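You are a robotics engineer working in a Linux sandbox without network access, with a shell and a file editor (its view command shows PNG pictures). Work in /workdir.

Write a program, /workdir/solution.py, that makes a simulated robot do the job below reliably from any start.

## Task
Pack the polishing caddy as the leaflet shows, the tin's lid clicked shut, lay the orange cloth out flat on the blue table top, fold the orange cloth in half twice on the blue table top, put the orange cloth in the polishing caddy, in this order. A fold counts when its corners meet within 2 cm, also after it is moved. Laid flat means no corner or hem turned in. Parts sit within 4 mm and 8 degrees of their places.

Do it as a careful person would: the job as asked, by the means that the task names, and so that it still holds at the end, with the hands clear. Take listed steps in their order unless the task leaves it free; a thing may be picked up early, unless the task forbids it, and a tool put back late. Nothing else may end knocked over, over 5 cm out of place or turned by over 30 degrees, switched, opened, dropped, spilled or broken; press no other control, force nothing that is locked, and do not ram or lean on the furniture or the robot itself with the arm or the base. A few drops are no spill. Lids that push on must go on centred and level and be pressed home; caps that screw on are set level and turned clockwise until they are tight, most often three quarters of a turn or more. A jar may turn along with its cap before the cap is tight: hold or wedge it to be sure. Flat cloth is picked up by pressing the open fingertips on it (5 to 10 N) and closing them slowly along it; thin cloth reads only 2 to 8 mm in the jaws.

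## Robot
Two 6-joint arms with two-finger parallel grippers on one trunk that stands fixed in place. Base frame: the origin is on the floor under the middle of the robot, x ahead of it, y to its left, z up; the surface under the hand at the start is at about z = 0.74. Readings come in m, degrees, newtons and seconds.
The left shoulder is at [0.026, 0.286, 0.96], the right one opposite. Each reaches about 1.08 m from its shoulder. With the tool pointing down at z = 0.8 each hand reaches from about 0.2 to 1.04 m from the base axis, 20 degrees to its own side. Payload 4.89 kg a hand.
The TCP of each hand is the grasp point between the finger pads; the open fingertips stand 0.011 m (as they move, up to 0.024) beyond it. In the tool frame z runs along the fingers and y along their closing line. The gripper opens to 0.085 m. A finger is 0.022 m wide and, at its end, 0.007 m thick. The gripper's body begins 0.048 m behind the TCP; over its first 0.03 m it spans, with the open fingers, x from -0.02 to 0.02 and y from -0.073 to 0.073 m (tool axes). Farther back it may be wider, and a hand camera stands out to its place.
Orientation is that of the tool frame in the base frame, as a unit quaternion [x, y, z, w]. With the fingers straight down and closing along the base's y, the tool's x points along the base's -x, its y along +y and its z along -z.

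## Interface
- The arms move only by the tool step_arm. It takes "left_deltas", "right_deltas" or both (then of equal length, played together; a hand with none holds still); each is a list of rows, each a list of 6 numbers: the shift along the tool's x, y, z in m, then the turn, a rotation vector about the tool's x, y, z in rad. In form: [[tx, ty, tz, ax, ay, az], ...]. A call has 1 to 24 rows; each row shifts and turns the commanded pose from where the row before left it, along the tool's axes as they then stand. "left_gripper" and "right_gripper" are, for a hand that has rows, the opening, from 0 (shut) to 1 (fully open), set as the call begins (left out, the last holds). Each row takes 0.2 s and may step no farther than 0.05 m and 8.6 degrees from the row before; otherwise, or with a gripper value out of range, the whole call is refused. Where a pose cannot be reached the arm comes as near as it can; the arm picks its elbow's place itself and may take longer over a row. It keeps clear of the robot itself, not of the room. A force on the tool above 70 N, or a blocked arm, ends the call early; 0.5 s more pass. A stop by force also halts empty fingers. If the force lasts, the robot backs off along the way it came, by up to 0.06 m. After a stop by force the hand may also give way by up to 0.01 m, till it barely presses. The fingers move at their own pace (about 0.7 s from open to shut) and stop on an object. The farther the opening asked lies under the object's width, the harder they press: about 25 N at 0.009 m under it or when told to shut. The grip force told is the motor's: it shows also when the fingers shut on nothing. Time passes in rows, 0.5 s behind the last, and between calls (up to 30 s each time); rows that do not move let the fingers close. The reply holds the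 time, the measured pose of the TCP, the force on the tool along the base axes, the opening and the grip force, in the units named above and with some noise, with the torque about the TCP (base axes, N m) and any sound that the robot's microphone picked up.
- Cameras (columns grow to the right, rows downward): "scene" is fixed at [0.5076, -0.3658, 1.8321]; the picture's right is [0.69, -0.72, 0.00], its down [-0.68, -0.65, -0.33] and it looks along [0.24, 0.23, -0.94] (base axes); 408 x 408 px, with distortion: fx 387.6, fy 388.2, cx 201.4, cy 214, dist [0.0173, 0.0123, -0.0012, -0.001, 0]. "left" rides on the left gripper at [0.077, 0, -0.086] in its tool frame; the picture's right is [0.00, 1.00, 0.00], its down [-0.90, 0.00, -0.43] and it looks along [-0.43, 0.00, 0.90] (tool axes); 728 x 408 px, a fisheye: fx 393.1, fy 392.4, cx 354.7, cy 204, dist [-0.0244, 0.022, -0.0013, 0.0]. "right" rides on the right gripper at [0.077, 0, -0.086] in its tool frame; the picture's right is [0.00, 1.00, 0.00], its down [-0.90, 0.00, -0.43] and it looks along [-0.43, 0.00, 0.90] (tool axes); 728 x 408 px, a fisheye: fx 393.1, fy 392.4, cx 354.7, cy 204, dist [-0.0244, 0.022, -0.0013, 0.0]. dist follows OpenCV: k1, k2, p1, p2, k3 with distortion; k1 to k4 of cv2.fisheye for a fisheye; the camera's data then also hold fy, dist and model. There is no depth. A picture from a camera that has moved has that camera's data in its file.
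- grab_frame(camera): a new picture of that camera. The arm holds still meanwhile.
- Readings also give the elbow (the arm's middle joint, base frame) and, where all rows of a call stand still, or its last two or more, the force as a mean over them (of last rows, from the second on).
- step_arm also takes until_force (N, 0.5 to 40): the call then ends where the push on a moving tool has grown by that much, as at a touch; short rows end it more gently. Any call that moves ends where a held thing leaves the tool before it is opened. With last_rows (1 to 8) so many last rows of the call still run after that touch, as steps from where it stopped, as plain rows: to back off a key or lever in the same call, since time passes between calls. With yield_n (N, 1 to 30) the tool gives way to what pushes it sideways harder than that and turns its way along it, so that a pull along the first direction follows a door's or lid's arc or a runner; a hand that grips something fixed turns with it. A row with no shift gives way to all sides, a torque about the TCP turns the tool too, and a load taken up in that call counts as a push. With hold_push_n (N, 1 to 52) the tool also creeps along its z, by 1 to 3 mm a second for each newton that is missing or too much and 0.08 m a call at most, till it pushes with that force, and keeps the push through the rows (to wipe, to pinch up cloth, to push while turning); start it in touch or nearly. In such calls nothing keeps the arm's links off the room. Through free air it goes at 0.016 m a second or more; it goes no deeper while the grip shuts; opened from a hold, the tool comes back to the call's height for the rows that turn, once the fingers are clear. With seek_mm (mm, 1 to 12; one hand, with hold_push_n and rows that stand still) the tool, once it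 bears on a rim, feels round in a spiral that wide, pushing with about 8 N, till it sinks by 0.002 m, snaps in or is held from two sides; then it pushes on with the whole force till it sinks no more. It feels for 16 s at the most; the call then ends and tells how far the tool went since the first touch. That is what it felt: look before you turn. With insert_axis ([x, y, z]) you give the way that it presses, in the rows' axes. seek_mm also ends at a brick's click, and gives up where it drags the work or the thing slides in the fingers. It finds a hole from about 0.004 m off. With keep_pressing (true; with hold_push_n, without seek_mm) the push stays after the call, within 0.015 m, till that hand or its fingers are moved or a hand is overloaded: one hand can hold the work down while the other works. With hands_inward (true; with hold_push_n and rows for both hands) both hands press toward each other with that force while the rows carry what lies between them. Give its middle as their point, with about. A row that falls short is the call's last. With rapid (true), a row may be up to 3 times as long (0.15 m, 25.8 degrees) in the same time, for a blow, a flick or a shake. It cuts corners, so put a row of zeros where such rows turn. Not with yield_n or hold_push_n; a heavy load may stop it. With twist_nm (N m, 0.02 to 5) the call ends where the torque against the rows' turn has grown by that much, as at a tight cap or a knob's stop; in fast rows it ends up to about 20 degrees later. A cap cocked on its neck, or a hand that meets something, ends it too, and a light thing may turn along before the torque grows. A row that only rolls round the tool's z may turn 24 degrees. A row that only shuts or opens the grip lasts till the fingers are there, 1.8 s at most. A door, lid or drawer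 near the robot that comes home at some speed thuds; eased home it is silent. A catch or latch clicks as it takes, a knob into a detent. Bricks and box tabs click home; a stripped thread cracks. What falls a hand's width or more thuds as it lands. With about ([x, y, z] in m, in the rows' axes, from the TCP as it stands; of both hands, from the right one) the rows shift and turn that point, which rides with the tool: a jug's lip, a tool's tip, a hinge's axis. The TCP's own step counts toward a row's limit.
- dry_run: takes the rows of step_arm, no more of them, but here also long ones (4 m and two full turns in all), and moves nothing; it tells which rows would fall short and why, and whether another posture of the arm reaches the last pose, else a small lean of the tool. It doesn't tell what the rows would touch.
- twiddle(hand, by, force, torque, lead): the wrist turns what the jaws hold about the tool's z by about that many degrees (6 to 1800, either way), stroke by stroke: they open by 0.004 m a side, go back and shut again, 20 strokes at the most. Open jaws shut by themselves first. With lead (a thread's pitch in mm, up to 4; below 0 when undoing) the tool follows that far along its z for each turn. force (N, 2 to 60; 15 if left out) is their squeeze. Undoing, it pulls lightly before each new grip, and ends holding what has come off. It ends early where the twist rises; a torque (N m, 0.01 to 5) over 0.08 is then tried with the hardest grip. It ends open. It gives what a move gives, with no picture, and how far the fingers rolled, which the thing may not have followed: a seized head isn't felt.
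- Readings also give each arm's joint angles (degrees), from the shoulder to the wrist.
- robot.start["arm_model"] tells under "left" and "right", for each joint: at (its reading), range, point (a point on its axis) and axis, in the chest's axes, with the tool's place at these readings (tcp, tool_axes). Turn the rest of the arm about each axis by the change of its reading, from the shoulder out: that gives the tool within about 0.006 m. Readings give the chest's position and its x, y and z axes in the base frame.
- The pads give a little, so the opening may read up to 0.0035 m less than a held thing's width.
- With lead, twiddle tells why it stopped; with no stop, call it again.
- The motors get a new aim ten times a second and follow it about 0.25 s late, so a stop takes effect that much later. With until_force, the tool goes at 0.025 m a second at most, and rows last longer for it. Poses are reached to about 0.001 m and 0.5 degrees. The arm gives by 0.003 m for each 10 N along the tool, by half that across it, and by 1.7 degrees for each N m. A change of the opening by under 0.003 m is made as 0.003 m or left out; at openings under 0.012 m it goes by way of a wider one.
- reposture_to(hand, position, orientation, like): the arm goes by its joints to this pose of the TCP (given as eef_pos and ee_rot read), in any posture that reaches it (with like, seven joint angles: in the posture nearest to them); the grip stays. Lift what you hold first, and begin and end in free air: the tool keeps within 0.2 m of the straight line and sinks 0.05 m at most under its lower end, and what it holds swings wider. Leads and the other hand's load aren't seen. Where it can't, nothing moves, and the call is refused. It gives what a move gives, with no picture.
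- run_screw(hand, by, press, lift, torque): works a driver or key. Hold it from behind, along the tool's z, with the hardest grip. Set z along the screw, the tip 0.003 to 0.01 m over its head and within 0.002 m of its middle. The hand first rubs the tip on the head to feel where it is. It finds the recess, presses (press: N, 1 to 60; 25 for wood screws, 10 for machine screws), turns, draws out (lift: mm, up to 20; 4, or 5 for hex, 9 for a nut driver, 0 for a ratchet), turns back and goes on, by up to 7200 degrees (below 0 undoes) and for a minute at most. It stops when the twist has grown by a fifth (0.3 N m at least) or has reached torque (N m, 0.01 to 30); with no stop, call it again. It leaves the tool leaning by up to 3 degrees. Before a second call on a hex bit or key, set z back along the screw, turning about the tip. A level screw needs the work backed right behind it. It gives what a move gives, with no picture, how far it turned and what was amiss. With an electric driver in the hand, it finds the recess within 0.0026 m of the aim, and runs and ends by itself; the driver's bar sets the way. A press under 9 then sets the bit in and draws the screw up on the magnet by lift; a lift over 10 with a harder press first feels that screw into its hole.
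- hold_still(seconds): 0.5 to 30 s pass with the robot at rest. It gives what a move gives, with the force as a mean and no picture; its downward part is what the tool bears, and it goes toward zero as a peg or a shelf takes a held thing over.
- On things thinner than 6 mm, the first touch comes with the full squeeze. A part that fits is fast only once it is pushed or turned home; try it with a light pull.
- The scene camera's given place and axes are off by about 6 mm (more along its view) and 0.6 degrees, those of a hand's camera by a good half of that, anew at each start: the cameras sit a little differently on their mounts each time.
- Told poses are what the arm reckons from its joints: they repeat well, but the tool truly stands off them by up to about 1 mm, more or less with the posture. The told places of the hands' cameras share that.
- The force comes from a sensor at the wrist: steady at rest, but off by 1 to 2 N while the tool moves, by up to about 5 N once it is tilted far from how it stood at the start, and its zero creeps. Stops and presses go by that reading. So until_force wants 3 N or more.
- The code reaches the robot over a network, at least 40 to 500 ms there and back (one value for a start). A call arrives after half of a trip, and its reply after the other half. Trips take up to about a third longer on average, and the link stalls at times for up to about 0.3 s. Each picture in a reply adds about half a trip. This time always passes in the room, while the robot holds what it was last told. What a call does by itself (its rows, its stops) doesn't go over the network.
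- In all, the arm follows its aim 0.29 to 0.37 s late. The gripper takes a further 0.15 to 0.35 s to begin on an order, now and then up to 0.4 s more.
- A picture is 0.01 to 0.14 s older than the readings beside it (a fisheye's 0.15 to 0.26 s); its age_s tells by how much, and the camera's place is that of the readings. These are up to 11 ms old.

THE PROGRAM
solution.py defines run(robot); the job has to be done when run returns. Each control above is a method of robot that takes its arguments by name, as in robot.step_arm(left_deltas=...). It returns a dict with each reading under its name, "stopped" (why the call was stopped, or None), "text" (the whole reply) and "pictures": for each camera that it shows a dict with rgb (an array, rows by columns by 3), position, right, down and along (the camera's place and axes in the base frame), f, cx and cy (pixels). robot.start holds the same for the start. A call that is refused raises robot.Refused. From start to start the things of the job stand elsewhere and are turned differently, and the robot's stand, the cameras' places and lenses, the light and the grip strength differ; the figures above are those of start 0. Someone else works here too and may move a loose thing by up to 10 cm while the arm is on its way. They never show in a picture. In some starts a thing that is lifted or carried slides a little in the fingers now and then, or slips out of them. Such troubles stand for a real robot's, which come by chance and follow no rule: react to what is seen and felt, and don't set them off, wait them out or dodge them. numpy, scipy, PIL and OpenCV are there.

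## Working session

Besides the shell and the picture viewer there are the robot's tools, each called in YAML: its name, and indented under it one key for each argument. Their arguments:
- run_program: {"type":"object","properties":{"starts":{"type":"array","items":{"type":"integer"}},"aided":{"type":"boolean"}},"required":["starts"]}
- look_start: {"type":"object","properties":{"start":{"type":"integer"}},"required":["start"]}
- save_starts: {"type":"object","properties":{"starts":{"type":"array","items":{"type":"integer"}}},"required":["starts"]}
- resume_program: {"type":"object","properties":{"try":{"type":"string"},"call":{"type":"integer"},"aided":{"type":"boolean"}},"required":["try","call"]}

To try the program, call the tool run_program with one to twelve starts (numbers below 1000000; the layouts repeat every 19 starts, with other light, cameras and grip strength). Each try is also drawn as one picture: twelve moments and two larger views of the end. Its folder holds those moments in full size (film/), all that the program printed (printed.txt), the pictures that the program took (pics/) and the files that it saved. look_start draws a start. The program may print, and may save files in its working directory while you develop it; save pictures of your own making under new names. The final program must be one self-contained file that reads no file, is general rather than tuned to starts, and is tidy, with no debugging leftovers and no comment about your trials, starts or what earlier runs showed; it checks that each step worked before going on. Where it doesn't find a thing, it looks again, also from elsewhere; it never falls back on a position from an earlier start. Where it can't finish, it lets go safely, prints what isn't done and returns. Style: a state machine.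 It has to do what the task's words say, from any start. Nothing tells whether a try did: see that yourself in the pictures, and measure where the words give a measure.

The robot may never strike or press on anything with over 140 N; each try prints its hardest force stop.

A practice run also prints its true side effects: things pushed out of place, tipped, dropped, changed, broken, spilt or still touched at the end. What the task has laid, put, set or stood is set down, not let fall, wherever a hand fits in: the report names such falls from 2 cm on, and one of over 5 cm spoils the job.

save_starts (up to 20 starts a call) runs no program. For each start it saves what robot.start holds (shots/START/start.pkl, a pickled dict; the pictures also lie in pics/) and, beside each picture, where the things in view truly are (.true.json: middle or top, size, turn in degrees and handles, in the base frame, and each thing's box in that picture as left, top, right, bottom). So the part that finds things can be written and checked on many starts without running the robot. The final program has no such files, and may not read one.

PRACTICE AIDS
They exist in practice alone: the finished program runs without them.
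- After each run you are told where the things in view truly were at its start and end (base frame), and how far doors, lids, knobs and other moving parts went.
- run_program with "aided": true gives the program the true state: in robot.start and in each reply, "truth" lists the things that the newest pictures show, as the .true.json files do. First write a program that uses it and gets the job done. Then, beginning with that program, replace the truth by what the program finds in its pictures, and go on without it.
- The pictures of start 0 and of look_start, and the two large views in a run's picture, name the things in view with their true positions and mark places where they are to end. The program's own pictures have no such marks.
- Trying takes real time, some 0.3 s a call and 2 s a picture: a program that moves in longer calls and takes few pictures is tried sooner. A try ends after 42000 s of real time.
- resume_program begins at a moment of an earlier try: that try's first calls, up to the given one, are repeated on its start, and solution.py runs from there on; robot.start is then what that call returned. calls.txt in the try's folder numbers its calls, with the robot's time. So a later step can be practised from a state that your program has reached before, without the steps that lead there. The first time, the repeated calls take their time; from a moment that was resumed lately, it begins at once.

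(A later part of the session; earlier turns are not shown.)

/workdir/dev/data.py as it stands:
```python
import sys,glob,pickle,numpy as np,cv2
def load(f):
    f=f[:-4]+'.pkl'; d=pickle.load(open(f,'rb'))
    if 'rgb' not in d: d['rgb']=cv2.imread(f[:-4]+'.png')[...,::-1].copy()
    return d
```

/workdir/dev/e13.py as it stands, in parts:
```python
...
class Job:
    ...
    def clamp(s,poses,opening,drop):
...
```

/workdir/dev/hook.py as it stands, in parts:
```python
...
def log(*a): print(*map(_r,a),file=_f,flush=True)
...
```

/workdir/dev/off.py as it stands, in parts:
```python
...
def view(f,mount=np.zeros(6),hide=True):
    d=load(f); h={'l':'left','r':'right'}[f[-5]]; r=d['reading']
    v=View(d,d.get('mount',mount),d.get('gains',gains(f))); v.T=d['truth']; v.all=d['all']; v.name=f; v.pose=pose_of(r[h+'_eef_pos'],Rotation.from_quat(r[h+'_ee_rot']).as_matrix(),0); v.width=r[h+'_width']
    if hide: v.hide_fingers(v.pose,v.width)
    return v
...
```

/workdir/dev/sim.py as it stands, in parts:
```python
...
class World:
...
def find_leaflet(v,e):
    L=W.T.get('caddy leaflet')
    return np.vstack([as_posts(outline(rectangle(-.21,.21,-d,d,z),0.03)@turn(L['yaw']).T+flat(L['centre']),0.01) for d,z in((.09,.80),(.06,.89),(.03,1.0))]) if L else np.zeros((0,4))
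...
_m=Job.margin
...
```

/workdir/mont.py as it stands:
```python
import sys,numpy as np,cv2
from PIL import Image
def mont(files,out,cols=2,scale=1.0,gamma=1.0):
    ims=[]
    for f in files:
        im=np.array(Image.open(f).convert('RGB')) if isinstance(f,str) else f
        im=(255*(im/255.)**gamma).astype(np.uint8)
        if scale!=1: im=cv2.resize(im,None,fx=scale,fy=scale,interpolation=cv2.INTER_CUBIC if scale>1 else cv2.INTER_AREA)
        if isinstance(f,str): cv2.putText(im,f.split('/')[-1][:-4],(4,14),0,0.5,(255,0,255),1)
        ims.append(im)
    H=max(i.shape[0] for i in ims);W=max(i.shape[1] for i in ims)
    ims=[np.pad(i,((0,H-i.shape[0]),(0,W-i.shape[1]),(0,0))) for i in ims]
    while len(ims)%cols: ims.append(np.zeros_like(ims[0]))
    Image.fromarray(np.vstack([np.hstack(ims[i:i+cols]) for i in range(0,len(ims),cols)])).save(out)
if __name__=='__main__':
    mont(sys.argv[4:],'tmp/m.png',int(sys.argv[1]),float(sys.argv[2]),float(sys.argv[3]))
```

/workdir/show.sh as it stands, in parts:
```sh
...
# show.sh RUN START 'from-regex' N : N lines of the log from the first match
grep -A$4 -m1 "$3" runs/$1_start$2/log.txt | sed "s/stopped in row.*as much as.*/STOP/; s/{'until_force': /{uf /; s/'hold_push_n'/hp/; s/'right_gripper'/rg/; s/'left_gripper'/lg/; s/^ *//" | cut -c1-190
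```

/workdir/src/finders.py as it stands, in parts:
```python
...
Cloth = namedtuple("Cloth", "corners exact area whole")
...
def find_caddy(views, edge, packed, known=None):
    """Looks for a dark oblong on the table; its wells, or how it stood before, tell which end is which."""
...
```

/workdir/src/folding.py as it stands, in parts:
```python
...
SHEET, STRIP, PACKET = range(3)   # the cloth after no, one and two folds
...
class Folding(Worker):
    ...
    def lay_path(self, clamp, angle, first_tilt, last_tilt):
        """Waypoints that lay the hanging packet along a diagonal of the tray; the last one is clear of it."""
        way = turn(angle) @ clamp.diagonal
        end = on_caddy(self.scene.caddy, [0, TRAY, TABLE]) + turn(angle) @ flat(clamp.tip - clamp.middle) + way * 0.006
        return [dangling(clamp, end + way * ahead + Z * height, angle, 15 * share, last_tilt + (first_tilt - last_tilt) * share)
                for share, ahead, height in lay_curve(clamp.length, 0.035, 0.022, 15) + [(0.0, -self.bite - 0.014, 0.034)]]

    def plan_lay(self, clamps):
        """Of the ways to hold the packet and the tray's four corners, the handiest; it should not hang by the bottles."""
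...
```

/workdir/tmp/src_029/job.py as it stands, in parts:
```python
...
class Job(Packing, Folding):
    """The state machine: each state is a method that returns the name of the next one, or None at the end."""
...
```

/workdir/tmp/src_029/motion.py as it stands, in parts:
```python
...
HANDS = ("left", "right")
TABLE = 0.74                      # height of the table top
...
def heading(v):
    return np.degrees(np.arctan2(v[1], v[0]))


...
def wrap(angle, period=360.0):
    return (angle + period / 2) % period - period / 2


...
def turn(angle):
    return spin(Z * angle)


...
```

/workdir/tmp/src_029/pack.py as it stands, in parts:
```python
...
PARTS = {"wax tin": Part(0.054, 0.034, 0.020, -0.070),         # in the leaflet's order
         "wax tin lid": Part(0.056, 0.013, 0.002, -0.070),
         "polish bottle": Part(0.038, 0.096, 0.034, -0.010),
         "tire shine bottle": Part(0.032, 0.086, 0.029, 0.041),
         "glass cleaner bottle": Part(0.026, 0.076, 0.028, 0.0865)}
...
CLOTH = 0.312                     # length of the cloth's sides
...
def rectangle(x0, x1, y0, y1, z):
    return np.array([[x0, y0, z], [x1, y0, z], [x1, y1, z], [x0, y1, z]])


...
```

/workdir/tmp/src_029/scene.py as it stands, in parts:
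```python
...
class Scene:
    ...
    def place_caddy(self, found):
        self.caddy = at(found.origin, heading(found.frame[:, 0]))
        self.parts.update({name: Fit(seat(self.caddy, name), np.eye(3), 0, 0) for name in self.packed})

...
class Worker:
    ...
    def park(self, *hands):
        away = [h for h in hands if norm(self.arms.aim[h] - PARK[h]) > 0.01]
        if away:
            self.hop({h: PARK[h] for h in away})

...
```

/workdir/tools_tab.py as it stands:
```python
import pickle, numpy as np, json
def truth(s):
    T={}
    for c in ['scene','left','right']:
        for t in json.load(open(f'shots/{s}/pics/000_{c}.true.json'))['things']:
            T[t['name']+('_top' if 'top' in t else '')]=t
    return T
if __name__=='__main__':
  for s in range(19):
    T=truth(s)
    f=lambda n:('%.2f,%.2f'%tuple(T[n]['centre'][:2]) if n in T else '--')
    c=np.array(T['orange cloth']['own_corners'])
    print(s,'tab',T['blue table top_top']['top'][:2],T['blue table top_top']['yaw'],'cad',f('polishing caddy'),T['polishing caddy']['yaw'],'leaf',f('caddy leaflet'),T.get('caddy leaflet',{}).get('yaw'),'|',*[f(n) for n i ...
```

```bash
cd /workdir; python3 an11.py 030 | cut -c1-170; python3 an10.py 030 | cut -c1-150; python3 an6.py 030 | sed -E 's/^([0-9]+).*(pull.*)/\1 \2/' | cut -c1-260
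```

```text
spread: start | right: along, inward, w, Fz | left | corner z before | after: z, sides
030/69 0 3 hd    8 | R 18.3 14.7 w2.4 F 8.0 | L 17.1 13.0 w2.4 F 7.6 | [1 7 2 1] | [1 5 1 1] [306 315 310 312]  open 0.98 top 0.75 gap 439
030/70 0 3 hd    9 | R 20.4 14.3 w2.4 F 2.0 | L 14.2 15.1 w2.4 F 8.1 | [1 7 2 1] | [1 5 1 2] [308 315 308 312]  open 0.99 top 0.751 gap 441
030/71 0 3 hd    3 | R 17.2 13.0 w2.5 F 6.3 | L 17.6 14.4 w2.5 F 6.0 | [1 7 2 1] | [1 5 1 2] [309 315 308 314]  open 1.0 top 0.752 gap 442
030/72 0 3 hd    6 | R 17.2 14.0 w2.4 F 7.0 | L 15.8 14.4 w2.4 F 4.8 | [1 7 2 1] | [1 1 1 1] [310 315 308 313]  open 0.98 top 0.75 gap 441
030/74 0 3 hd    9 | R 16.5 15.1 w2.5 F 6.5 | L 25.4 18.9 w2.5 F 7.7 | [1 7 2 1] | [1 1 1 3] [309 315 305 313]  open 0.99 top 0.753 gap 443
030/75 0 3 hd    8 | R 16.8 11.4 w2.3 F 8.4 | L 20.2 15.5 w2.3 F 5.6 | [1 7 2 1] | [1 1 1 3] [310 316 306 313]  open 0.97 top 0.752 gap 442
030/76 0 3 hd    8 | R 17.3 14.9 w2.4 F 8.3 | L 16.7 15.5 w2.4 F 4.8 | [1 7 2 1] | [1 1 1 1] [312 314 310 313]  open 0.99 top 0.75 gap 443
030/77 0 3 hd    9 | R 15.9 13.1 w2.4 F 7.5 | L 17.1 11.9 w2.4 F 6.1 | [1 7 2 1] | [1 4 1 1] [309 316 309 314]  open 0.98 top 0.75 gap 442
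030/78 0 3 hd    8 | R 17.4 12.1 w2.5 F10.5 | L 19.7 12.4 w2.5 F 7.3 | [1 7 2 1] | [1 5 1 2] [310 315 308 313]  open 0.99 top 0.751 gap 442
030/79 0 3 hd    8 | R 12.9 14.9 w2.3 F 6.7 | L 20.7 15.6 w2.3 F 6.5 | [1 7 2 1] | [1 5 1 3] [310 316 305 313]  open 0.99 top 0.754 gap 443
030/80 0 3 hd    8 | R 20.2 13.3 w2.3 F 7.1 | L 17.9 15.1 w2.3 F 7.2 | [1 7 2 1] | [1 4 1 1] [310 315 309 313]  open 0.98 top 0.751 gap 441
030/81 0 3 hd    6 | R 18.6 15.9 w2.3 F 6.3 | L 19.3 15.0 w2.3 F 7.6 | [1 7 2 1] | [1 5 1 2] [307 315 307 313]  open 1.0 top 0.752 gap 440
start | right: across, inset, w, Fz | left: same | near-len far-len zmax | outcome right, left (along y, shear x)
030/69 1 | R  -0.6 16.5 w11.6,2.7 F 8.0 | L  -4.2 16.5 w2.7,2.7 F10.0 | 306 310 [1 5 1 1] | [-1 -1] [ 3 -7] own 0
030/70 1 | R  -0.0 15.9 w3.2,2.7 F10.0 | L  -1.7 14.4 w4.4,2.4 F 8.2 | 308 308 [1 5 1 2] | [-13  36] [-11  -6] own 0
030/71 1 | R  -1.5 18.2 w2.8,2.8 F 8.9 | L  -3.1 16.9 w5.9,2.5 F 9.4 | 309 308 [1 5 1 2] | [ 2 -2] [ 4 -7] own 0
030/72 1 | R  -2.0 17.6 w4.0,2.8 F 9.3 | L  -3.5 15.9 w5.6,2.4 F 7.9 | 310 308 [1 1 1 1] | [0 0] [ 2 -9] own 0
030/74 1 | R  -2.7 15.7 w2.8,2.8 F 9.6 | L  -2.6 16.5 w3.9,2.8 F 9.0 | 309 305 [1 1 1 3] | [-2  2] [ 1 -8] own 0
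030/75 1 | R  -2.0 16.7 w2.9,2.9 F 9.9 | L  -3.8 16.2 w3.2,2.9 F10.7 | 310 306 [1 1 1 3] | [ 0 -1] [ 2 -9] own 0
030/76 1 | R  -2.3 16.2 w2.9,2.9 F 8.4 | L  -2.5 16.3 w13.7,2.4 F11.3 | 312 310 [1 1 1 1] | [ 3 -3] [ 4 -7] own 0
030/77 1 | R  -1.7 16.6 w6.4,2.4 F 8.3 | L  -5.7 16.9 w4.8,2.4 F 9.7 | 309 309 [1 4 1 1] | [-2 -1] [ 1 -7] own 0
030/78 1 | R  -1.7 17.1 w3.1,2.8 F 9.3 | L  -3.6 15.6 w5.3,2.5 F 9.6 | 310 308 [1 5 1 2] | [-1  0] [ 1 -9] own 0
030/79 1 | R  -1.3 16.9 w3.5,2.3 F10.0 | L  -4.5 17.6 w2.3,2.3 F10.3 | 310 305 [1 5 1 3] | [-1  0] [ 2 -9] own 0
030/80 1 | R  -2.5 15.8 w3.6,2.3 F 5.8 | L  -3.6 15.7 w11.1,2.7 F 7.6 | 310 309 [1 4 1 1] | [-1 -1] [ 2 -8] own 0
030/81 1 | R  -1.2 15.2 w4.8,2.3 F10.5 | L  -3.4 16.9 w4.8,2.3 F 8.1 | 307 307 [1 5 1 2] | [ 0 -3] [ 1 -9] own 0
69 pull/1 errN 1,-1 -1,5 errF 0,1 1,4 over 19 | fold_a/1 [10] 4,-1 9,-5 1,-8 | swing_/1 [9] -1,-3 -4,-9 -7,-1 seen-D -4,-6 | check_/1 [14] -11,8 -7,-1 -9,-2
70 pull/1 errN 14,1 12,0 errF 4,4 -2,0 over 17 | spread/0 maxerr 24 | inspec/1 maxerr 5 | spread/1 maxerr 6 | spread/1 maxerr 22 | spread/1 maxerr 9 | spread/0 maxerr 9
71 pull/1 errN 3,-1 -2,6 errF -2,1 1,4 over 19 | fold_a/1 [13] -1,-2 10,-6 2,-7 | swing_/1 [14] -3,3 -7,-9 -7,-1 seen-D -7,-5 | check_/1 [16] -2,1 -16,3 -1,5
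72 pull/1 errN 6,-2 -2,6 errF -1,1 6,4 over 20 | fold_a/1 [9] -3,-3 -3,-8 0,-9 | swing_/1 [9] -3,4 -8,4 -9,0 seen-D -8,3 | check_/1 [9] -7,-3 -5,-6 -4,-9
74 pull/1 errN 7,-4 4,-3 errF -3,0 3,6 over 20 | fold_a/1 [9] 4,0 -2,-3 -1,-8 | swing_/1 [8] -1,-3 -3,2 -8,1 seen-D -8,3 | check_/1 [10] -1,-1 2,2 4,8
75 pull/1 errN 3,-2 2,8 errF -4,0 3,6 over 20 | fold_a/1 [8] -4,-1 -5,-6 0,-8 | swing_/1 [10] -2,5 -6,5 -9,-1 seen-D -8,1 | check_/3 [104] 68,-66 70,-68 76,-71
76 pull/1 errN 6,0 -3,6 errF -4,0 3,4 over 21 | fold_a/1 [14] 13,3 12,-2 3,-7 | swing_/1 [13] 2,-12 -3,-11 -7,-2 seen-D -2,-8 | inspec/1 maxerr 52 | spread/2 maxerr 11 | spread/1 maxerr 69 | spread/2 maxerr 21 | spread/1 maxerr 8 | spread/0 maxerr 8
77 pull/1 errN 3,-1 -1,6 errF -3,0 1,4 over 19 | fold_a/1 [10] -3,2 -2,-3 0,-8 | swing_/1 [11] 1,4 -3,2 -8,0 seen-D -9,3 | check_/1 [10] 1,-8 -4,-5 -2,2
78 pull/1 errN 0,1 -4,7 errF 0,2 3,8 over 19 | fold_a/1 [11] -6,0 2,-1 0,-9 | swing_/1 [11] 0,6 -1,-3 -9,0 seen-D -9,4 | check_/1 [10] 2,-2 0,-10 -7,-2
79 pull/1 errN 6,-2 -3,4 errF -1,-5 1,5 over 19 | fold_a/1 [13] -4,-3 -6,-6 0,-9 | swing_/1 [9] -4,6 -7,4 -9,1 seen-D -11,2 | check_/1 [12] -9,-7 -4,-7 -4,-10
80 pull/1 errN 6,1 0,6 errF -2,2 2,3 over 19 | fold_a/1 [11] 3,-7 3,-11 0,-9 | swing_/1 [11] -7,-1 -11,-2 -8,1 seen-D -9,2 | check_/1 [11] -9,4 -9,6 -3,5
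81 pull/1 errN 4,-1 -3,2 errF 3,-2 2,6 over 19 | fold_a/1 [8] -5,-2 -3,-7 -1,-8 | swing_/1 [9] -3,6 -7,3 -9,1 seen-D -8,2 | check_/1 [9] 5,7 -2,6 -2,9
```

```bash
cd /workdir && awk '/^== take_packet/{f=1} f' runs/030_start75/log.txt | head -75 | sed "s/stopped in row.*as much as.*/STOP/; s/'right_gripper'/rg/; s/'left_gripper'/lg/; s/^ *//" | cut -c1-170
```

```text
== take_packet  call 254
. margin 0.0047
. margin 0.0047
. margin 0.0044
. margin 0.0688
. plan_lay -90 82.8063 55 40
. margin 0.0263
#255 t480.3 hop 7 {lg: 1.0} l [0.4198, 0.5802, 1.0006] F[-0.4, 0.8, 0.6] w0.0848
c own [[387, 200, 745], [383, 200, 743], [380, 194, 741], [389, 195, 739]] open 0.27 top 0.764 gap 10
#256 t484.1 hop 14 {rg: 0.8} r [0.3826, 0.1695, 0.9343] F[-0.9, -0.2, 0.8] w0.0684
c own [[387, 200, 745], [383, 200, 743], [380, 194, 741], [389, 195, 739]] open 0.27 top 0.764 gap 10
#257 t486.7 hop 8 {} r [0.3833, 0.1713, 0.7563] F[-1.1, -0.3, 1.0] w0.0684
c own [[387, 200, 745], [383, 200, 743], [380, 194, 741], [389, 195, 739]] open 0.27 top 0.764 gap 10
#258 t488.7 clamp_overhang 5 {} r [0.3888, 0.224, 0.7572] F[-0.5, -0.7, 0.6] w0.0684
c own [[387, 200, 745], [383, 200, 743], [380, 194, 741], [389, 195, 739]] open 0.27 top 0.764 gap 10
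#259 t490.6 clamp_overhang 4 {} r [0.3887, 0.224, 0.7878] F[-0.9, -1.0, -0.1] w0.0684
c own [[394, 205, 771], [391, 206, 771], [390, 201, 773], [395, 199, 766]] open 0.27 top 0.773 gap 9
#260 t492.5 clamp_overhang 1 {rg: 0.49} r [0.3874, 0.2123, 0.7808] F[-0.6, 0.4, 0.6] w0.0424
c own [[396, 204, 773], [394, 204, 772], [393, 199, 774], [397, 198, 765]] open 0.27 top 0.774 gap 10
#261 t494.4 clamp_overhang 1 {rg: 0.31} r [0.3871, 0.2064, 0.7746] F[-0.7, 0.2, 0.3] w0.0264
c own [[396, 204, 773], [395, 204, 772], [394, 199, 774], [398, 198, 765]] open 0.27 top 0.774 gap 10
#262 t496.3 clamp_overhang 1 {rg: 0.15} r [0.3861, 0.2022, 0.7696] F[-0.3, -0.2, 1.2] w0.0133
c own [[395, 205, 772], [393, 204, 772], [392, 200, 773], [397, 198, 765]] open 0.27 top 0.773 gap 10
#263 t498.3 clamp_overhang 1 {rg: 0.0} r [0.3861, 0.1994, 0.7654] F[-1.1, 0.0, 1.1] w0.0044
c own [[393, 200, 765], [390, 200, 763], [389, 196, 765], [397, 197, 763]] open 0.27 top 0.766 gap 8
#264 t499.7 clamp_overhang 2 {} r [0.3861, 0.1993, 0.7654] F[-1.1, -0.3, 1.4] w0.0044
c own [[393, 200, 765], [390, 200, 763], [389, 196, 765], [397, 197, 763]] open 0.27 top 0.766 gap 8
#265 t502.5 take_packet 9 {} r [0.5142, 0.2642, 1.0288] F[-0.8, -1.0, 0.7] w0.0044
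c own [[522, 265, 1026], [518, 265, 1026], [518, 261, 1028], [525, 262, 1024]] open 0.12 top 1.028 gap 8
caddy [0.6704, -0.3993, -24.2462] err [0.4, 0.7] 0.7538
seen [[537, 145], [581, 304], [419, 347], [381, 196]] area 0.0269 edge 0.41 shape 2
err [[38.3, -38.1], [-10.2, 3.9], [-44.2, 14.4], [-117.7, 12.9]]
CLOTH own [[522, 265, 1026], [518, 265, 1026], [518, 261, 1028], [525, 262, 1024]] open 0.12 top 1.028 gap 8
-> carry_packet cpu 0.1
== carry_packet  call 265
. margin 0.0047
. margin 0.0044
. margin 0.0688
. plan_lay -90 82.8063 55 40
#266 t508.3 carry_packet 24 {} r [0.5996, -0.2671, 1.0878] F[0.5, -0.4, 0.9] w0.0036
#267 t512.3 hop 15 {lg: 1.0} l [0.6685, -0.044, 1.0571] F[1.3, 1.7, -0.3] w0.0848
#269 pic p43_carry_packet_l
. update_caddy True [0.6709, -0.4003, -24.7805]
#270 t518.2 hop 15 {lg: 1.0} l [0.4198, 0.5802, 1.0004] F[-0.6, 0.4, 0.2] w0.0848
caddy [0.6709, -0.4003, -24.7805] err [0.9, -0.3] 0.2195
seen [[537, 145], [581, 304], [419, 347], [381, 196]] area 0.0269 edge 0.41 shape 2
err [[-29.7, 303.9], [13.8, 462.9], [-148.2, 506.4], [-185.7, 354.9]]
CLOTH own [[600, -261, 1086], [599, -264, 1085], [604, -263, 1088], [610, -339, 798]] open 0.13 top 1.088 gap 299
-> lay_packet cpu 0.2
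== lay_packet  call 270
. margin 0.0047
. margin 0.0688
. plan_lay -90 82.2721 55 40
#271 t519.8 lay_packet 3 {} r [0.6047, -0.2965, 0.9966] F[0.4, -0.4, 1.3] w0.0036
c own [[605, -291, 994], [604, -294, 994], [609, -293, 997], [629, -392, 745]] open 0.16 top 0.997 gap 271
#273 t526.3 lay_packet 21 {} r [0.6844, -0.5189, 0.7778] F[-0.5, -1.1, 1.9] w0.004
c own [[684, -513, 777], [684, -516, 776], [688, -515, 779], [619, -457, 745]] open 0.28 top 0.794 gap 96
#274 t528.5 unclamp 2 {rg: 0.26} r [0.6762, -0.5174, 0.785] F[0.0, -0.7, 0.7] w0.022
c own [[677, -511, 783], [678, -512, 782], [683, -513, 784], [619, -457, 745]] open 0.27 top 0.793 gap 93
#275 t530.6 lay_packet 5 {} r [0.6888, -0.5512, 0.7976] F[0.1, 1.1, 3.2] w0.0216
c own [[687, -530, 751], [689, -532, 749], [695, -535, 748], [619, -464, 745]] open 0.28 top 0.793 gap 104
#276 t532.4 lay_packet 4 {} r [0.6882, -0.5518, 0.8769] F[-0.1, -0.7, 0.4] w0.022
c own [[687, -530, 751], [689, -532, 749], [695, -535, 748], [619, -464, 745]] open 0.28 top 0.793 gap 104
caddy [0.6709, -0.4003, -24.7805] err [0.9, 5.7] -0.7805
seen [[537, 145], [581, 304], [419, 347], [381, 196]] area 0.0269 edge 0.41 shape 2
err [[-100.7, 471.9], [-57.2, 630.9], [-219.2, 674.4], [-256.7, 522.9]]
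CLOTH own [[687, -530, 751], [689, -532, 749], [695, -535, 748], [619, -464, 745]] open 0.28 top 0.793 gap 104
-> check_all cpu 0.1
== check_all  call 276
#277 t533.8 hop 2 {} r [0.689, -0.5523, 0.9264] F[0.0, -0.6, 0.4] w0.022
#278 t536.9 hop 10 {rg: 1.0} r [0.6289, -0.4013, 0.9922] F[-0.1, -0.3, 0.1] w0.0852
#280 pic p44_check_all_r
. update_caddy True [0.6718, -0.4027, -24.5355]
#281 t541.6 hop 9 {rg: 1.0} r [0.6551, -0.4395, 0.9921] F[-0.1, 0.0, 0.1] w0.0852
#283 pic p45_check_all_r
```

```bash
cd /workdir && awk '/^== carry_packet/{f=1} f' runs/030_start76/log.txt | head -45 | sed "s/stopped in row.*as much as.*/STOP/; s/'right_gripper'/rg/; s/'left_gripper'/lg/; s/^ *//" | cut -c1-330
```

```text
== carry_packet  call 248
. margin 0.0
. margin -0.0091
. margin -0.0169
. margin -0.0023
. margin -0.0502
. margin -0.0169
. margin 0.0056
. margin -0.0375
. margin -0.029
. margin -0.075
. margin -0.0039
. margin 0.0452
. plan_lay -90 88.5931 40 12
#249 t436.7 carry_packet 24 {} r [0.7018, -0.1306, 1.091] F[-1.0, 1.0, 0.1] w0.0041 right hand out of reach, approached as far as the arm can: row 18 (row 18: joint 3 at its end (1 is at the shoulder); short by 0.012 m and 2.0 degrees)
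!! TROUBLE Trouble('an arm could not reach a pose')
caddy [0.7752, -0.424, 73.0468] err [0.2, 1.0] 0.0468
seen [[633, 127], [679, 273], [514, 319], [481, 168]] area 0.0266 edge 0.5102 shape 2
err [[-60.0, 173.1], [-13.5, 318.6], [-178.5, 365.1], [-211.5, 213.6]]
CLOTH own [[705, -132, 1097], [703, -136, 1096], [694, -140, 1089], [695, -135, 1084]] open 0.13 top 1.097 gap 16
== recover  call 249
#251 t451.6 let_everything_go 16 {'until_force': 4} r [0.7033, -0.1316, 0.7763] F[-1.3, 0.6, 1.6] w0.0041 STOP
#252 t452.6 let_everything_go 1 {lg: 1.0} l [0.4198, 0.5797, 0.9999] F[-0.2, -0.5, -0.2] w0.0852
#253 t454.2 let_everything_go 1 {rg: 0.34} r [0.7033, -0.1315, 0.7767] F[-1.8, 0.6, 2.3] w0.0293
#254 t455.2 let_everything_go 1 {} l [0.4198, 0.5797, 0.9999] F[-0.4, -0.6, 0.0] w0.0852
#255 t457.4 let_everything_go 7 {} r [0.7034, -0.1315, 0.9297] F[-0.9, 0.9, -0.2] w0.0293
caddy [0.7752, -0.424, 73.0468] err [0.2, 1.0] 0.0468
glass cleaner bottle [0.699, -0.311, 0.782] tilt 0 err [0.5, 0.5, 0.0] off seat 
seen [[633, 127], [679, 273], [514, 319], [481, 168]] area 0.0266 edge 0.5102 shape 2
err [[-31.0, 183.1], [15.5, 328.6], [-149.5, 375.1], [-182.5, 223.6]]
CLOTH own [[693, -149, 789], [687, -152, 788], [664, -159, 781], [658, -151, 764]] open 0.19 top 0.791 gap 43
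-> survey cpu 0.2
== survey  call 255
#256 t459.9 hop 8 {lg: 1.0, rg: 1.0} l [0.539, 0.299, 1.021] F[-0.7, -0.1, 0.0] w0.0852 r [0.5394, -0.3199, 1.0197] F[-0.5, 0.7, -0.1] w0.0852
#258 pic p40_survey_l
#260 pic p41_survey_r
#261 t465.4 hop 10 {lg: 1.0, rg: 1.0} l [0.6191, 0.2294, 1.0409] F[-0.1, -0.5, -0.2] w0.0852 r [0.6201, -0.3894, 1.0398] F[-0.7, 0.4, 0.5] w0.0852
#263 pic p42_survey_l
#265 pic p43_survey_r
#266 t470.9 hop 10 {lg: 1.0, rg: 1.0} l [0.7194, 0.2999, 1.0708] F[-0.3, -0.5, 0.2] w0.0852 r [0.7193, -0.3191, 1.0698] F[-0.1, 0.5, 0.4] w0.0852
#268 pic p44_survey_l
#270 pic p45_survey_r
#271 t476.5 hop 10 {lg: 1.0, rg: 1.0} l [0.6192, 0.3696, 1.0413] F[-0.3, 0.0, 0.1] w0.0852 r [0.6195, -0.2496, 1.04] F[-0.5, 0.3, -0.1] w0.0852
#273 pic p46_survey_l
#275 pic p47_survey_r
```

```bash
cd /workdir && cat > an12.py <<'E'
import sys,re,ast,glob,numpy as np
np.set_printoptions(suppress=True,precision=1,linewidth=200); n=np.linalg.norm
print('corner clamp: start | before: overhang, z | clamped: across(+ toward table), depth behind tip | w | end gap')
for run in sys.argv[1:]:
  for f in sorted(glob.glob(f'runs/{run}_start*/log.txt')):
    L=open(f).read().split('\n'); st=None; out=''
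    for i,l in enumerate(L):
        if l.startswith('=='): st=l.split()[1]; first=True
        m=re.search(r' edge (\S+)',l)
        if m and l.startswith('   seen'): edge=float(m.group(1))*1000; seen=np.array(ast.literal_eval(l[8:l.index(' area')]))
        if st=='take_packet' and l.startswith('  c own') and first:
            C0=np.array(ast.literal_eval(l[8:l.index(' open')])); first=False; oc=seen[np.argmin(n(seen-C0[:,:2].mean(0),axis=1))]; d=oc-seen.mean(0); hd=np.degrees(np.arctan2(d[1],d[0]))
        m=re.match(r'#\d+ t\S+ clamp_overhang 2 \{\} r (\[[^]]*\]) F(\[[^]]*\]) w(\S+)',l)
        if m and st=='take_packet':
            C=np.array(ast.literal_eval(L[i+1][8:L[i+1].index(' open')])); P=np.array(eval(m.group(1)))*1000
            z=np.array([np.cos(np.radians(84))*np.sin(np.radians(55)),np.sin(np.radians(84))*np.sin(np.radians(55)),-np.cos(np.radians(55))]); x=np.array([np.sin(np.radians(84)),-np.cos(np.radians(84)),0])
            if n(C0[:,None]-C0,axis=2).max()>30: continue
            out+=f"hd {hd:.0f} seen {edge-oc[0]:.0f} over {(edge-C0[:,0]).astype(int)} z {C0[:,2]-740} | x {((C-P)@x).astype(int)} d {(24.5-(C-P)@z).astype(int)} w{float(m.group(3))*1000:.1f} "
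        if st=='lay_packet' and l.startswith('   CLOTH') and out: out+='gap'+l.split('gap')[1]
    if out: print(f[5:8]+'/'+f.split('/')[1][9:],out)
E
python3 an12.py 022 028 029 030
```

```text
corner clamp: start | before: overhang, z | clamped: across(+ toward table), depth behind tip | w | end gap
028/43 hd -150 seen 30 over [28 29 34 27] z [-6 -8 -4 -4] | x [ -4  -6 -14  -7] d [31 30  5  0] w4.3 gap 28
028/44 hd -151 seen 31 over [18 21 31 24] z [ 4  2  1 -1] | x [14 12  1  5] d [34 33 29 24] w4.4 gap 20
028/45 hd -152 seen 32 over [27 27 33 25] z [ 9  3  1 -1] | x [-3  0 -8  0] d [22 29 25 18] w5.3 gap 12
028/50 hd -153 seen 30 over [28 31 35 28] z [-3 -6 -7 -7] | x [ -9 -10 -17 -11] d [28 31 19 16] w4.8 gap 18
028/51 hd -152 seen 32 over [30 32 34 26] z [ -5  -7 -11  -9] | x [-10 -12 -15  -7] d [33 31 24 21] w4.8 gap 18
028/52 hd -153 seen 32 over [25 27 30 22] z [ 1  0 -2 -2] | x [ 0 -3 -8 -1] d [33 31 26 20] w4.7 gap 12
028/53 hd -152 seen 29 over [23 24 29 22] z [5 4 2 0] | x [ 0  0 -3  3] d [23 20 28 24] w5.3 gap 9
028/55 hd -151 seen 30 over [24 23 31 23] z [ 4  3  0 -1] | x [ 0  2 -4  2] d [19 21 26 22] w4.8 gap 16
028/56 hd -149 seen 30 over [21 25 30 22] z [ 3  1 -1 -2] | x [ 2  0 -5  0] d [27 26 25 21] w3.5 hd -155 seen 35 over [31 31 34 28] z [ -7 -10 -14 -13] | x [-6 -5 -9 -3] d [36 37 36 32] w4.9 gap 9
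029/57 hd -152 seen 31 over [26 28 30 23] z [ 0 -2 -5 -5] | x [-7 -6 -9 -2] d [25 24 27 26] w5.3 gap 14
029/59 hd -151 seen 29 over [23 26 30 23] z [ 4  2  0 -1] | x [ -4  -6 -10  -4] d [23 24 23 20] w4.0 gap 9
029/60 hd -150 seen 30 over [29 28 16 22] z [0 1 2 1] | x [-8 -7  7  0] d [27 15 26 14] w6.1 gap 19
029/61 hd -152 seen 29 over [23 15 24 29] z [  4  11 -15   6] | x [12 14  2  4] d [33 26 30 26] w3.6 gap 30
029/66 hd -149 seen 30 over [27 30 29 23] z [15  3 -9 -7] | x [-2 -3 -3  2] d [20 22 25 18] w4.5 gap 13
030/69 hd -150 seen 29 over [25 28 31 24] z [ 3 -3 -4 -4] | x [-1 -3 -7 -1] d [24 30 20 17] w4.4 gap 14
030/71 hd -152 seen 32 over [27 31 31 24] z [ 2 -5 -4 -4] | x [ -8 -10 -11  -4] d [20 33 22 19] w4.3 gap 16
030/72 hd -152 seen 30 over [25 30 31 22] z [ 4  1 -1 -1] | x [ 2 -2 -3  5] d [26 25 27 24] w4.0 gap 9
030/74 hd -151 seen 29 over [21 23 28 20] z [ 3  2  0 -1] | x [8 4 0 8] d [31 25 26 24] w3.9 gap 10
030/75 hd -152 seen 29 over [23 27 30 21] z [ 5  3  1 -1] | x [ 6  3  3 11] d [23 22 26 24] w4.4 gap 104
030/76 hd -151 seen 29 over [25 30 34 27] z [ 0 -2 -3 -3] | x [  0  -5 -11  -6] d [31 30 19 16] w4.1 
030/77 hd -151 seen 34 over [23 27 32 24] z [ 4  1 -2 -3] | x [ 1 -2 -6  0] d [25 27 28 25] w4.3 gap 10
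030/78 hd -151 seen 33 over [23 24 32 23] z [ 4  2  0 -1] | x [6 8 0 6] d [25 31 29 25] w3.9 gap 10
030/79 hd -153 seen 31 over [23 26 28 19] z [5 4 1 0] | x [ 0 -2 -4  4] d [25 27 28 25] w3.9 gap 12
030/80 hd -151 seen 30 over [27 31 28 20] z [ 1 -2 -3 -3] | x [-3 -7 -5  2] d [34 34 29 25] w4.8 gap 11
030/81 hd -153 seen 30 over [25 29 31 22] z [ 3  1 -1 -2] | x [ 2 -1 -1  6] d [26 28 29 26] w3.9 gap 9
```

```bash
cd /workdir && cat dev/sim.py | cut -c1-260; python3 an7.py 028 029 030 2>/dev/null | head -5; grep -h "plan_lay" runs/030_start*/log.txt | awk 'NR%3==0'
```

```text
"""Kinematic world with perception stubbed by the truth: catches Python errors and planning dead ends."""
import sys,pickle,os,time; sys.path.insert(0,'/workdir'); os.chdir('/workdir')
from tools_tab import truth
for _f in 'motion pack vision finders scene packing folding job'.split(): exec(compile(open(f'/workdir/src/{_f}.py').read(),f'/workdir/src/{_f}.py','exec'))
class World:
    class Refused(Exception): pass
    def __init__(s,n):
        os.chdir('/workdir'); s.start=pickle.load(open(f'shots/{n}/start.pkl','rb')); T=s.T=truth(n); os.chdir('/workdir/tmp')
        s.st=dict(s.start); s.t=0; s.held={}; s.reach={h:Reach(s.start,h) for h in HANDS}; s.yaw={h:0 for h in HANDS}; s.least=(1,); s.pics=0
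        s.parts={k:Fit(np.array(T[k]['centre'])-Z*PARTS[k].height/2,np.eye(3),1,99) for k in PARTS}
        for k,p in s.parts.items(): p.origin[2]=TABLE
        K=T['polishing caddy']; s.caddy=np.array([*K['centre'][:2],K['yaw']]); s.edge=T['blue table top_top']['top'][0]-0.4
        s.cloth=np.array(T['orange cloth']['corners']); s.cloth[:,2]=TABLE+0.003
    def pose(s,h):
        p=pose_of(s.st[h+'_eef_pos'],Rotation.from_quat(s.st[h+'_ee_rot']).as_matrix(),s.yaw[h]); s.yaw[h]=p[3]; return p
    def step_arm(s,**k):
        s.st=dict(s.st); n=0; s.st['stopped']=None; s.st['text']=''
        import json; json.dumps(k)
        for h in HANDS:
            if h+'_deltas' not in k: continue
            p=np.array(s.st[h+'_eef_pos']); Q=Rotation.from_quat(s.st[h+'_ee_rot']); rows=k[h+'_deltas']; n=len(rows); assert 1<=n<=24
            if h+'_gripper' in k:
                w=k[h+'_gripper']*FULL
                if h in s.held and w>PARTS[s.held[h][0]].width: 
                    name=s.held.pop(h)[0]
                if h not in s.held:
                    for name,f in s.parts.items():
                        if name==s.job.name and s.state=='fetch' and norm(f.origin-p)<0.07 and w<PARTS[name].width<s.st[h+'_width']: s.held[h]=(name,Q.inv().apply(f.origin-p),Q.as_matrix().T@f.frame)
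                s.st[h+'_width']=PARTS[s.held[h][0]].width if h in s.held else max(w,0.004*(s.state in('spread','fold_once','fold_again','take_packet')))
            for r in rows:
                assert norm(np.array(r[:3]))<=0.05 and np.degrees(norm(np.array(r[3:])))<=8.6,r
                p=p+Q.apply(r[:3]); Q=Q*Rotation.from_rotvec(r[3:]); s.st[h+'_eef_pos']=p; s.st[h+'_ee_rot']=Q.as_quat()
                s.least=min(s.least,(round(s.reach[h].spare(s.pose(h)),3),s.state,h))
                if h in s.held:
                    name,o,f=s.held[h]; foot=p+Q.apply(o); floor=seat(s.caddy,name)[2] if norm(flat(foot-seat(s.caddy,name)))<0.003 else TABLE
                    if 'until_force' in k and foot[2]<floor: p[2]+=floor-foot[2]; foot[2]=floor; s.st['stopped']='force'
                    s.parts[name]=Fit(foot,Q.as_matrix()@f,1,99)
                    if s.st['stopped']: break
        if k.get('hold_push_n',0)>40: s.st['text']='heard: snap'
        s.t+=n*0.2+0.8; s.st['clock']=round(s.t,1)
        return s.st
    def grab_frame(s,camera): s.pics+=1; s.t+=0.5; return {'pictures':s.start['pictures'],'text':'','stopped':None}
    def hold_still(s,seconds): s.t+=0.8; s.st=dict(s.st,text='',stopped=None); return s.st
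calibrate=lambda v:np.zeros(6)
balance=lambda v:np.ones(3)
fit_seat=lambda v,c,name:W.parts[name]._replace(share=float(norm(W.parts[name].origin-seat(c,name))<0.004))
def fit_held(view,name,pose,grip,loose): return W.parts[name]
find_edge=lambda v:W.edge
def find_leaflet(v,e):
    L=W.T.get('caddy leaflet')
    return np.vstack([as_posts(outline(rectangle(-.21,.21,-d,d,z),0.03)@turn(L['yaw']).T+flat(L['centre']),0.01) for d,z in((.09,.80),(.06,.89),(.03,1.0))]) if L else np.zeros((0,4))
fit_caddy=find_caddy=lambda *a:Fit(at(W.caddy,TABLE),turn(W.caddy[2]),1,99)
refit=find_part=lambda v,name,*a:W.parts[name]
fit=lambda v,p,o,f,*a:Fit(o,f,1,99)
def find_cloth(v,m,*a):
    z=TABLE+0.003; h=CLOTH/2; box=lambda c,a,b,w=0:rectangle(-a,a,-b,b,0)@turn(w).T+at(c,z); st=W.state; J=W.job
    if st=='spread': W.cloth=box(m,h,h)
    if st in('fold_once','pull_strip'): W.cloth=box(m,h,h/2)
    if st=='fold_again': W.cloth=box(m,h/2,h/2)
    if st=='swing_packet': W.cloth=box(m,h/2,h/2,-150+135)
    if st=='check_all': W.cloth=box(on_caddy(W.caddy,[0,TRAY,0]),h/2,h/2,W.caddy[2])
    return Cloth(W.cloth,W.cloth,cv2.contourArea(W.cloth[:,:2].astype(np.float32)),True)
_m=Job.margin
def margin(J,*a):
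    r=_m(J,*a); W.trace.append('%.0f'%(r*1000)) if W.state=='lay_packet' else 0; return r
Job.margin=margin
def play(n,setup=None):
    global W
    W=World(n); J=W.job=Job(W); state='survey'; W.trace=[]
    if setup: setup(W)
    for _ in range(60):
        W.state=state; t=time.process_time(); nxt=getattr(J,state)(); dt=time.process_time()-t
        W.trace.append(state[:6]+(J.plan.hand[0].upper()+'%d'%lean_of(J.plan.pick) if state=='fetch' and nxt!='inspect_cloth' else '')+('(%.1fs)'%dt if dt>1 else '')+('[%d,%d,%d]'%(J.clamp.roll,J.angle,J.plan_lay([J.clamp])[3]) if state=='lay_packet' else ''))
        if state is None: break
    print(n,'edge %.2f'%W.edge,'t',round(W.t),'pics',W.pics,W.least,J.undone(),' '.join(t for t in W.trace if not t.startswith(('check_','insert','press','survey')) or '(' in t))
if __name__=='__main__':
    for n in map(int,sys.argv[1:]):
        try: play(n)
        except Exception:
            import traceback; print(n,W.trace,traceback.format_exc()[-700:])
   . plan_lay -90 28.5746 55 40
   . plan_lay -90 -89.7662 55 40
   . plan_lay -90 73.2674 55 40
   . plan_lay -90 -87.9665 55 40
   . plan_lay -90 82.2721 55 40
   . plan_lay -90 -69.4871 55 40
   . plan_lay -90 -25.4774 55 40
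   . plan_lay -90 89.7772 55 40
   . plan_lay -90 -111.685 55 40
   . plan_lay -90 -82.2102 55 40
```

```bash
cd /workdir && awk '/^== take_packet/{f=1} f' runs/030_start76/log.txt | head -24 | grep -E 'margin|plan_lay' | tr '\n' ' '; cat > tmp/e1.py <<'E'
import sys; sys.argv=sys.argv[:1]+sys.argv[1:]
src=open('/workdir/dev/sim.py').read().split("if __name__")[0]; exec(src)
rng=np.random.default_rng(1); np.set_printoptions(suppress=True,precision=3)
def end_phase(n,shift,dy,hd,verbose=False):
    global W
    W=World(n); J=W.job=Job(W); W.trace=[]; S=J.scene; W.caddy=W.caddy+shift
    S.edge=W.edge; S.leaflet=find_leaflet(0,0); S.packed=list(PARTS); S.place_caddy(find_caddy())
    y=max(0.15,0.58-W.edge)+dy; c=np.array([W.edge-0.035,y,TABLE]); W.cloth=rectangle(0,.162,0,.162,0)@turn(hd-45).T+c
    S.cloth=Cloth(W.cloth,W.cloth,.026,True); J.open_corner=c; J.shape=PACKET; J.park(*HANDS); W.least=(1,); state='take_packet'
    try:
        while state!='check_all':
            W.state=state; state=getattr(J,state)()
    except Trouble as e: return 'TROUBLE '+W.state+' '+str(e)
    p=J.plan_lay([J.clamp]); m=_m(J,J.lay_path(*p)[::3],.022,'caddy')
    bb=abs(wrap(heading(J.clamp.diagonal)+p[1]-S.caddy[2]-45))<45
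    return '[%d,%d,%d%s] m%.0f'%(J.clamp.roll,p[1],p[3],'B'*int(bb),m*1000)+(' REACH %s %s'%W.least[:2] if W.least[0]<0.004 else '')
for n in range(19):
    W=World(n)
    print(n,W.edge.__round__(2),W.caddy,' | '.join(end_phase(n,np.zeros(3),dy,hd) for dy,hd in ((0.0,28),(0.02,30),(0.04,27))))
E
python3 tmp/e1.py
```

```text
   . margin 0.0    . margin -0.0091    . margin -0.0822    . margin -0.0091    . margin -0.0169    . margin -0.0023    . margin -0.0502    . margin -0.0636    . margin -0.0023    . margin -0.0036    . margin -0.0169    . margin 0.0056    . margin -0.0505    . margin 0.0056    . margin -0.0375    . margin -0.0021    . margin -0.029    . margin 0.0053    . margin -0.075    . margin -0.2143    . margin -0.0039    . margin -0.218    . margin 0.0452 Traceback (most recent call last):
  File "/workdir/tmp/e1.py", line 19, in <module>
    print(n,W.edge.__round__(2),W.caddy,' | '.join(end_phase(n,np.zeros(3),dy,hd) for dy,hd in ((0.0,28),(0.02,30),(0.04,27))))
                                        ~~~~~~~~~~^^^^^^^^^^^^^^^^^^^^^^^^^^^^^^^^^^^^^^^^^^^^^^^^^^^^^^^^^^^^^^^^^^^^^^^^^^^^
  File "/workdir/tmp/e1.py", line 19, in <genexpr>
    print(n,W.edge.__round__(2),W.caddy,' | '.join(end_phase(n,np.zeros(3),dy,hd) for dy,hd in ((0.0,28),(0.02,30),(0.04,27))))
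                                                   ~~~~~~~~~^^^^^^^^^^^^^^^^^^^^^
  File "/workdir/tmp/e1.py", line 9, in end_phase
    S.cloth=Cloth(W.cloth,W.cloth,.026,True); J.open_corner=c; J.shape=PACKET; J.park(*HANDS); W.least=(1,); state='take_packet'
                                                                               ~~~~~~^^^^^^^^
  File "/workdir/src/scene.py", line 140, in park
    self.hop({h: PARK[h] for h in away})
    ~~~~~~~~^^^^^^^^^^^^^^^^^^^^^^^^^^^^
  File "/workdir/src/scene.py", line 133, in hop
    arms.go(above(goals), grip=grip)
    ~~~~~~~^^^^^^^^^^^^^^^^^^^^^^^^^
  File "/workdir/src/motion.py", line 267, in go
    if not self.move(*waypoints, **options):
           ~~~~~~~~~^^^^^^^^^^^^^^^^^^^^^^^
  File "/workdir/src/motion.py", line 234, in move
    self.take(self.robot.step_arm(**orders, **options))
              ~~~~~~~~~~~~~~~~~~~^^^^^^^^^^^^^^^^^^^^^
  File "<string>", line 29, in step_arm
AttributeError: 'World' object has no attribute 'state'. Did you mean: 'start'?
```

```bash
cd /workdir && sed -i "s/W=World(n); J=W.job=Job(W); W.trace=\[\]; S=J.scene;/W=World(n); W.state=''; J=W.job=Job(W); W.trace=[]; S=J.scene;/" tmp/e1.py && python3 tmp/e1.py
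```

```text
0 0.51 [ 0.774 -0.425 73.   ] [90,-180,40] m31 | [90,-182,40] m25 | [90,-179,40] m34
1 0.46 [ 0.699 -0.376  5.   ] [-90,-68,40] m11 | [-90,-70,40] m12 | [-90,-67,40] m10
2 0.31 [ 0.623 -0.321 49.   ] [-90,-24,40] m11 | [-90,-26,40] m12 | [-90,-23,40] m10
3 0.36 [  0.593  -0.405 -18.   ] [-90,-91,40] m11 | [-90,-93,40] m12 | [-90,-90,40] m10
4 0.31 [  0.63   -0.284 142.   ] [-90,-111,40] m55 | [-90,-113,40] m58 | [-90,-110,40] m54
5 0.36 [  0.564  -0.453 170.   ] [-90,-83,40] m65 | [-90,-85,40] m65 | [-90,-82,40] m64
6 0.31 [  0.648  -0.296 157.   ] [-90,-96,40] m59 | [-90,-98,40] m59 | [-90,-95,40] m58
7 0.51 [ 0.816 -0.272 93.   ] [90,-160,25] m12 | [90,-162,25] m8 | [90,-159,40] m6
8 0.51 [ 0.796 -0.262  1.   ] [-90,-72,40] m11 | [-90,-74,40] m12 | [-90,-71,40] m10
9 0.36 [   0.6     -0.446 -173.   ] [-90,-66,40] m65 | [-90,-68,40] m65 | [-90,-65,40] m64
10 0.46 [  0.772  -0.531 123.   ] [-90,-130,40] m58 | [-90,-132,40] m60 | [-90,-129,40] m57
11 0.51 [ 0.805 -0.268 99.   ] [90,-154,40] m32 | [90,-156,40] m27 | [90,-153,40] m35
12 0.41 [  0.69   -0.299 -76.   ] [-90,31,40] m65 | [-90,29,40] m65 | [-90,32,40] m64
13 0.46 [ 0.763 -0.334 -9.   ] [-90,-82,40] m11 | [-90,-84,40] m12 | [-90,-81,40] m10
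14 0.46 [  0.635  -0.522 -17.   ] [-90,-90,40] m11 | [-90,-92,40] m12 | [-90,-89,40] m10
15 0.41 [  0.714  -0.299 -33.   ] [-90,-106,40] m11 | [-90,-108,40] m12 | [-90,-105,40] m10
16 0.46 [ 0.789 -0.351 21.   ] [-90,-52,40] m11 | [-90,-54,40] m12 | [-90,-51,40] m10
17 0.41 [  0.699  -0.494 166.   ] [-90,-87,40] m65 | [-90,-89,40] m65 | [-90,-86,40] m64
18 0.41 [  0.67  -0.4  -25.  ] [-90,-98,40] m11 | [-90,-100,40] m12 | [-90,-97,40] m10
```

```bash
cd /workdir && cat > tmp/lf.py <<'E'
exec(open('/workdir/dev/off.py').read())
out={}
for d in sorted(glob.glob('runs/0[23][0289]_start*')):
    if d[5:8] not in('022','028','029','030'): continue
    s=int(d.split('start')[1]); vs=[view(f) for f in sorted(glob.glob(d+'/p0?_survey_?.png'))]
    if len(vs)<10: continue
    e=round(vs[0].all['blue table top_top']['top'][0]-.4,2); P=find_leaflet(vs,e); out.setdefault(s%19,[]).append(P)
pickle.dump(out,open('tmp/leaflets.pkl','wb'))
for k in sorted(out): print(k,[P[:,:2].mean(0).round(3).tolist() if len(P) else None for P in out[k]])
E
python3 tmp/lf.py; python3 - <<'E'
s=open('/workdir/dev/sim.py').read()
s=s.replace("def find_leaflet(v,e):\n","LEAF=pickle.load(open('/workdir/tmp/leaflets.pkl','rb'))\ndef find_leaflet(v,e):\n    if W.n%19 in LEAF: return LEAF[W.n%19][-1]\n").replace("        os.chdir('/workdir'); s.start=","        s.n=n; os.chdir('/workdir'); s.start=")
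open('/workdir/dev/sim.py','w').write(s)
E
python3 tmp/e1.py
```

```text
0 [[1.067, -0.284], [1.07, -0.28], [1.07, -0.29]]
1 [[1.005, -0.389], [1.01, -0.377], [1.003, -0.396]]
2 [[0.982, -0.161], [0.982, -0.159], [0.977, -0.159]]
3 [[0.905, -0.335], [0.905, -0.346], [0.902, -0.347]]
4 [[0.954, -0.007], [0.964, -0.084], [0.964, -0.084], [0.964, -0.083]]
5 [[0.859, -0.375], [0.859, -0.378], [0.859, -0.375], [0.859, -0.371]]
6 [[0.954, -0.137], [0.954, -0.161], [0.959, -0.163]]
7 [[1.11, -0.222], [1.11, -0.222], [1.12, -0.219]]
8 [[1.067, -0.134], [1.075, -0.122], [1.077, -0.121]]
9 [[0.942, -0.332], [0.941, -0.33]]
10 [[1.11, -0.322], [1.117, -0.319]]
11 [[1.142, -0.041], [1.142, 0.023], [1.14, -0.04]]
12 [[0.982, -0.136], [0.99, -0.137]]
13 [[1.077, -0.118], [1.079, -0.119]]
14 [[1.093, -0.378], [1.098, -0.381]]
15 [[1.042, -0.189], [1.045, -0.182]]
17 [[1.025, -0.305], [1.027, -0.31]]
18 [[1.03, -0.158], [1.025, -0.156]]
0 0.51 [ 0.774 -0.425 73.   ] [90,-180,40] m12 | [90,-182,40] m8 | [90,-179,40] m14
1 0.46 [ 0.699 -0.376  5.   ] [-90,-68,40] m11 | [-90,-70,40] m12 | [-90,-67,40] m10
2 0.31 [ 0.623 -0.321 49.   ] [-90,-24,40] m11 | [-90,-26,40] m12 | [-90,-23,40] m10
3 0.36 [  0.593  -0.405 -18.   ] [-90,-91,40] m11 | [-90,-93,40] m12 | [-90,-90,40] m10
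4 0.31 [  0.63   -0.284 142.   ] [-90,-111,40] m55 | [-90,-113,40] m58 | [-90,-110,40] m54
5 0.36 [  0.564  -0.453 170.   ] [-90,-83,40] m65 | [-90,-85,40] m65 | [-90,-82,40] m64
6 0.31 [  0.648  -0.296 157.   ] [-90,-96,40] m59 | [-90,-98,40] m59 | [-90,-95,40] m58
7 0.51 [ 0.816 -0.272 93.   ] [90,-160,25] m12 | [90,-162,25] m8 | [90,-159,40] m6
8 0.51 [ 0.796 -0.262  1.   ] [-90,-72,40] m11 | [-90,-74,40] m12 | [-90,-71,40] m10
9 0.36 [   0.6     -0.446 -173.   ] [-90,-66,40] m65 | [-90,-68,40] m65 | [-90,-65,40] m64
10 0.46 [  0.772  -0.531 123.   ] [-90,-130,40] m58 | [-90,-132,40] m60 | [-90,-129,40] m57
11 0.51 [ 0.805 -0.268 99.   ] [90,-154,40] m32 | [90,-156,40] m27 | [90,-153,40] m35
12 0.41 [  0.69   -0.299 -76.   ] [-90,31,40] m65 | [-90,29,40] m65 | [-90,32,40] m64
13 0.46 [ 0.763 -0.334 -9.   ] [-90,-82,40] m11 | [-90,-84,40] m12 | [-90,-81,40] m10
14 0.46 [  0.635  -0.522 -17.   ] [-90,-90,40] m11 | [-90,-92,40] m12 | [-90,-89,40] m10
15 0.41 [  0.714  -0.299 -33.   ] [-90,-106,40] m11 | [-90,-108,40] m12 | [-90,-105,40] m10
16 0.46 [ 0.789 -0.351 21.   ] [-90,-52,40] m11 | [-90,-54,40] m12 | [-90,-51,40] m10
17 0.41 [  0.699  -0.494 166.   ] [-90,-87,40] m65 | [-90,-89,40] m65 | [-90,-86,40] m64
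18 0.41 [  0.67  -0.4  -25.  ] [-90,-98,40] m11 | [-90,-100,40] m12 | [-90,-97,40] m10
```

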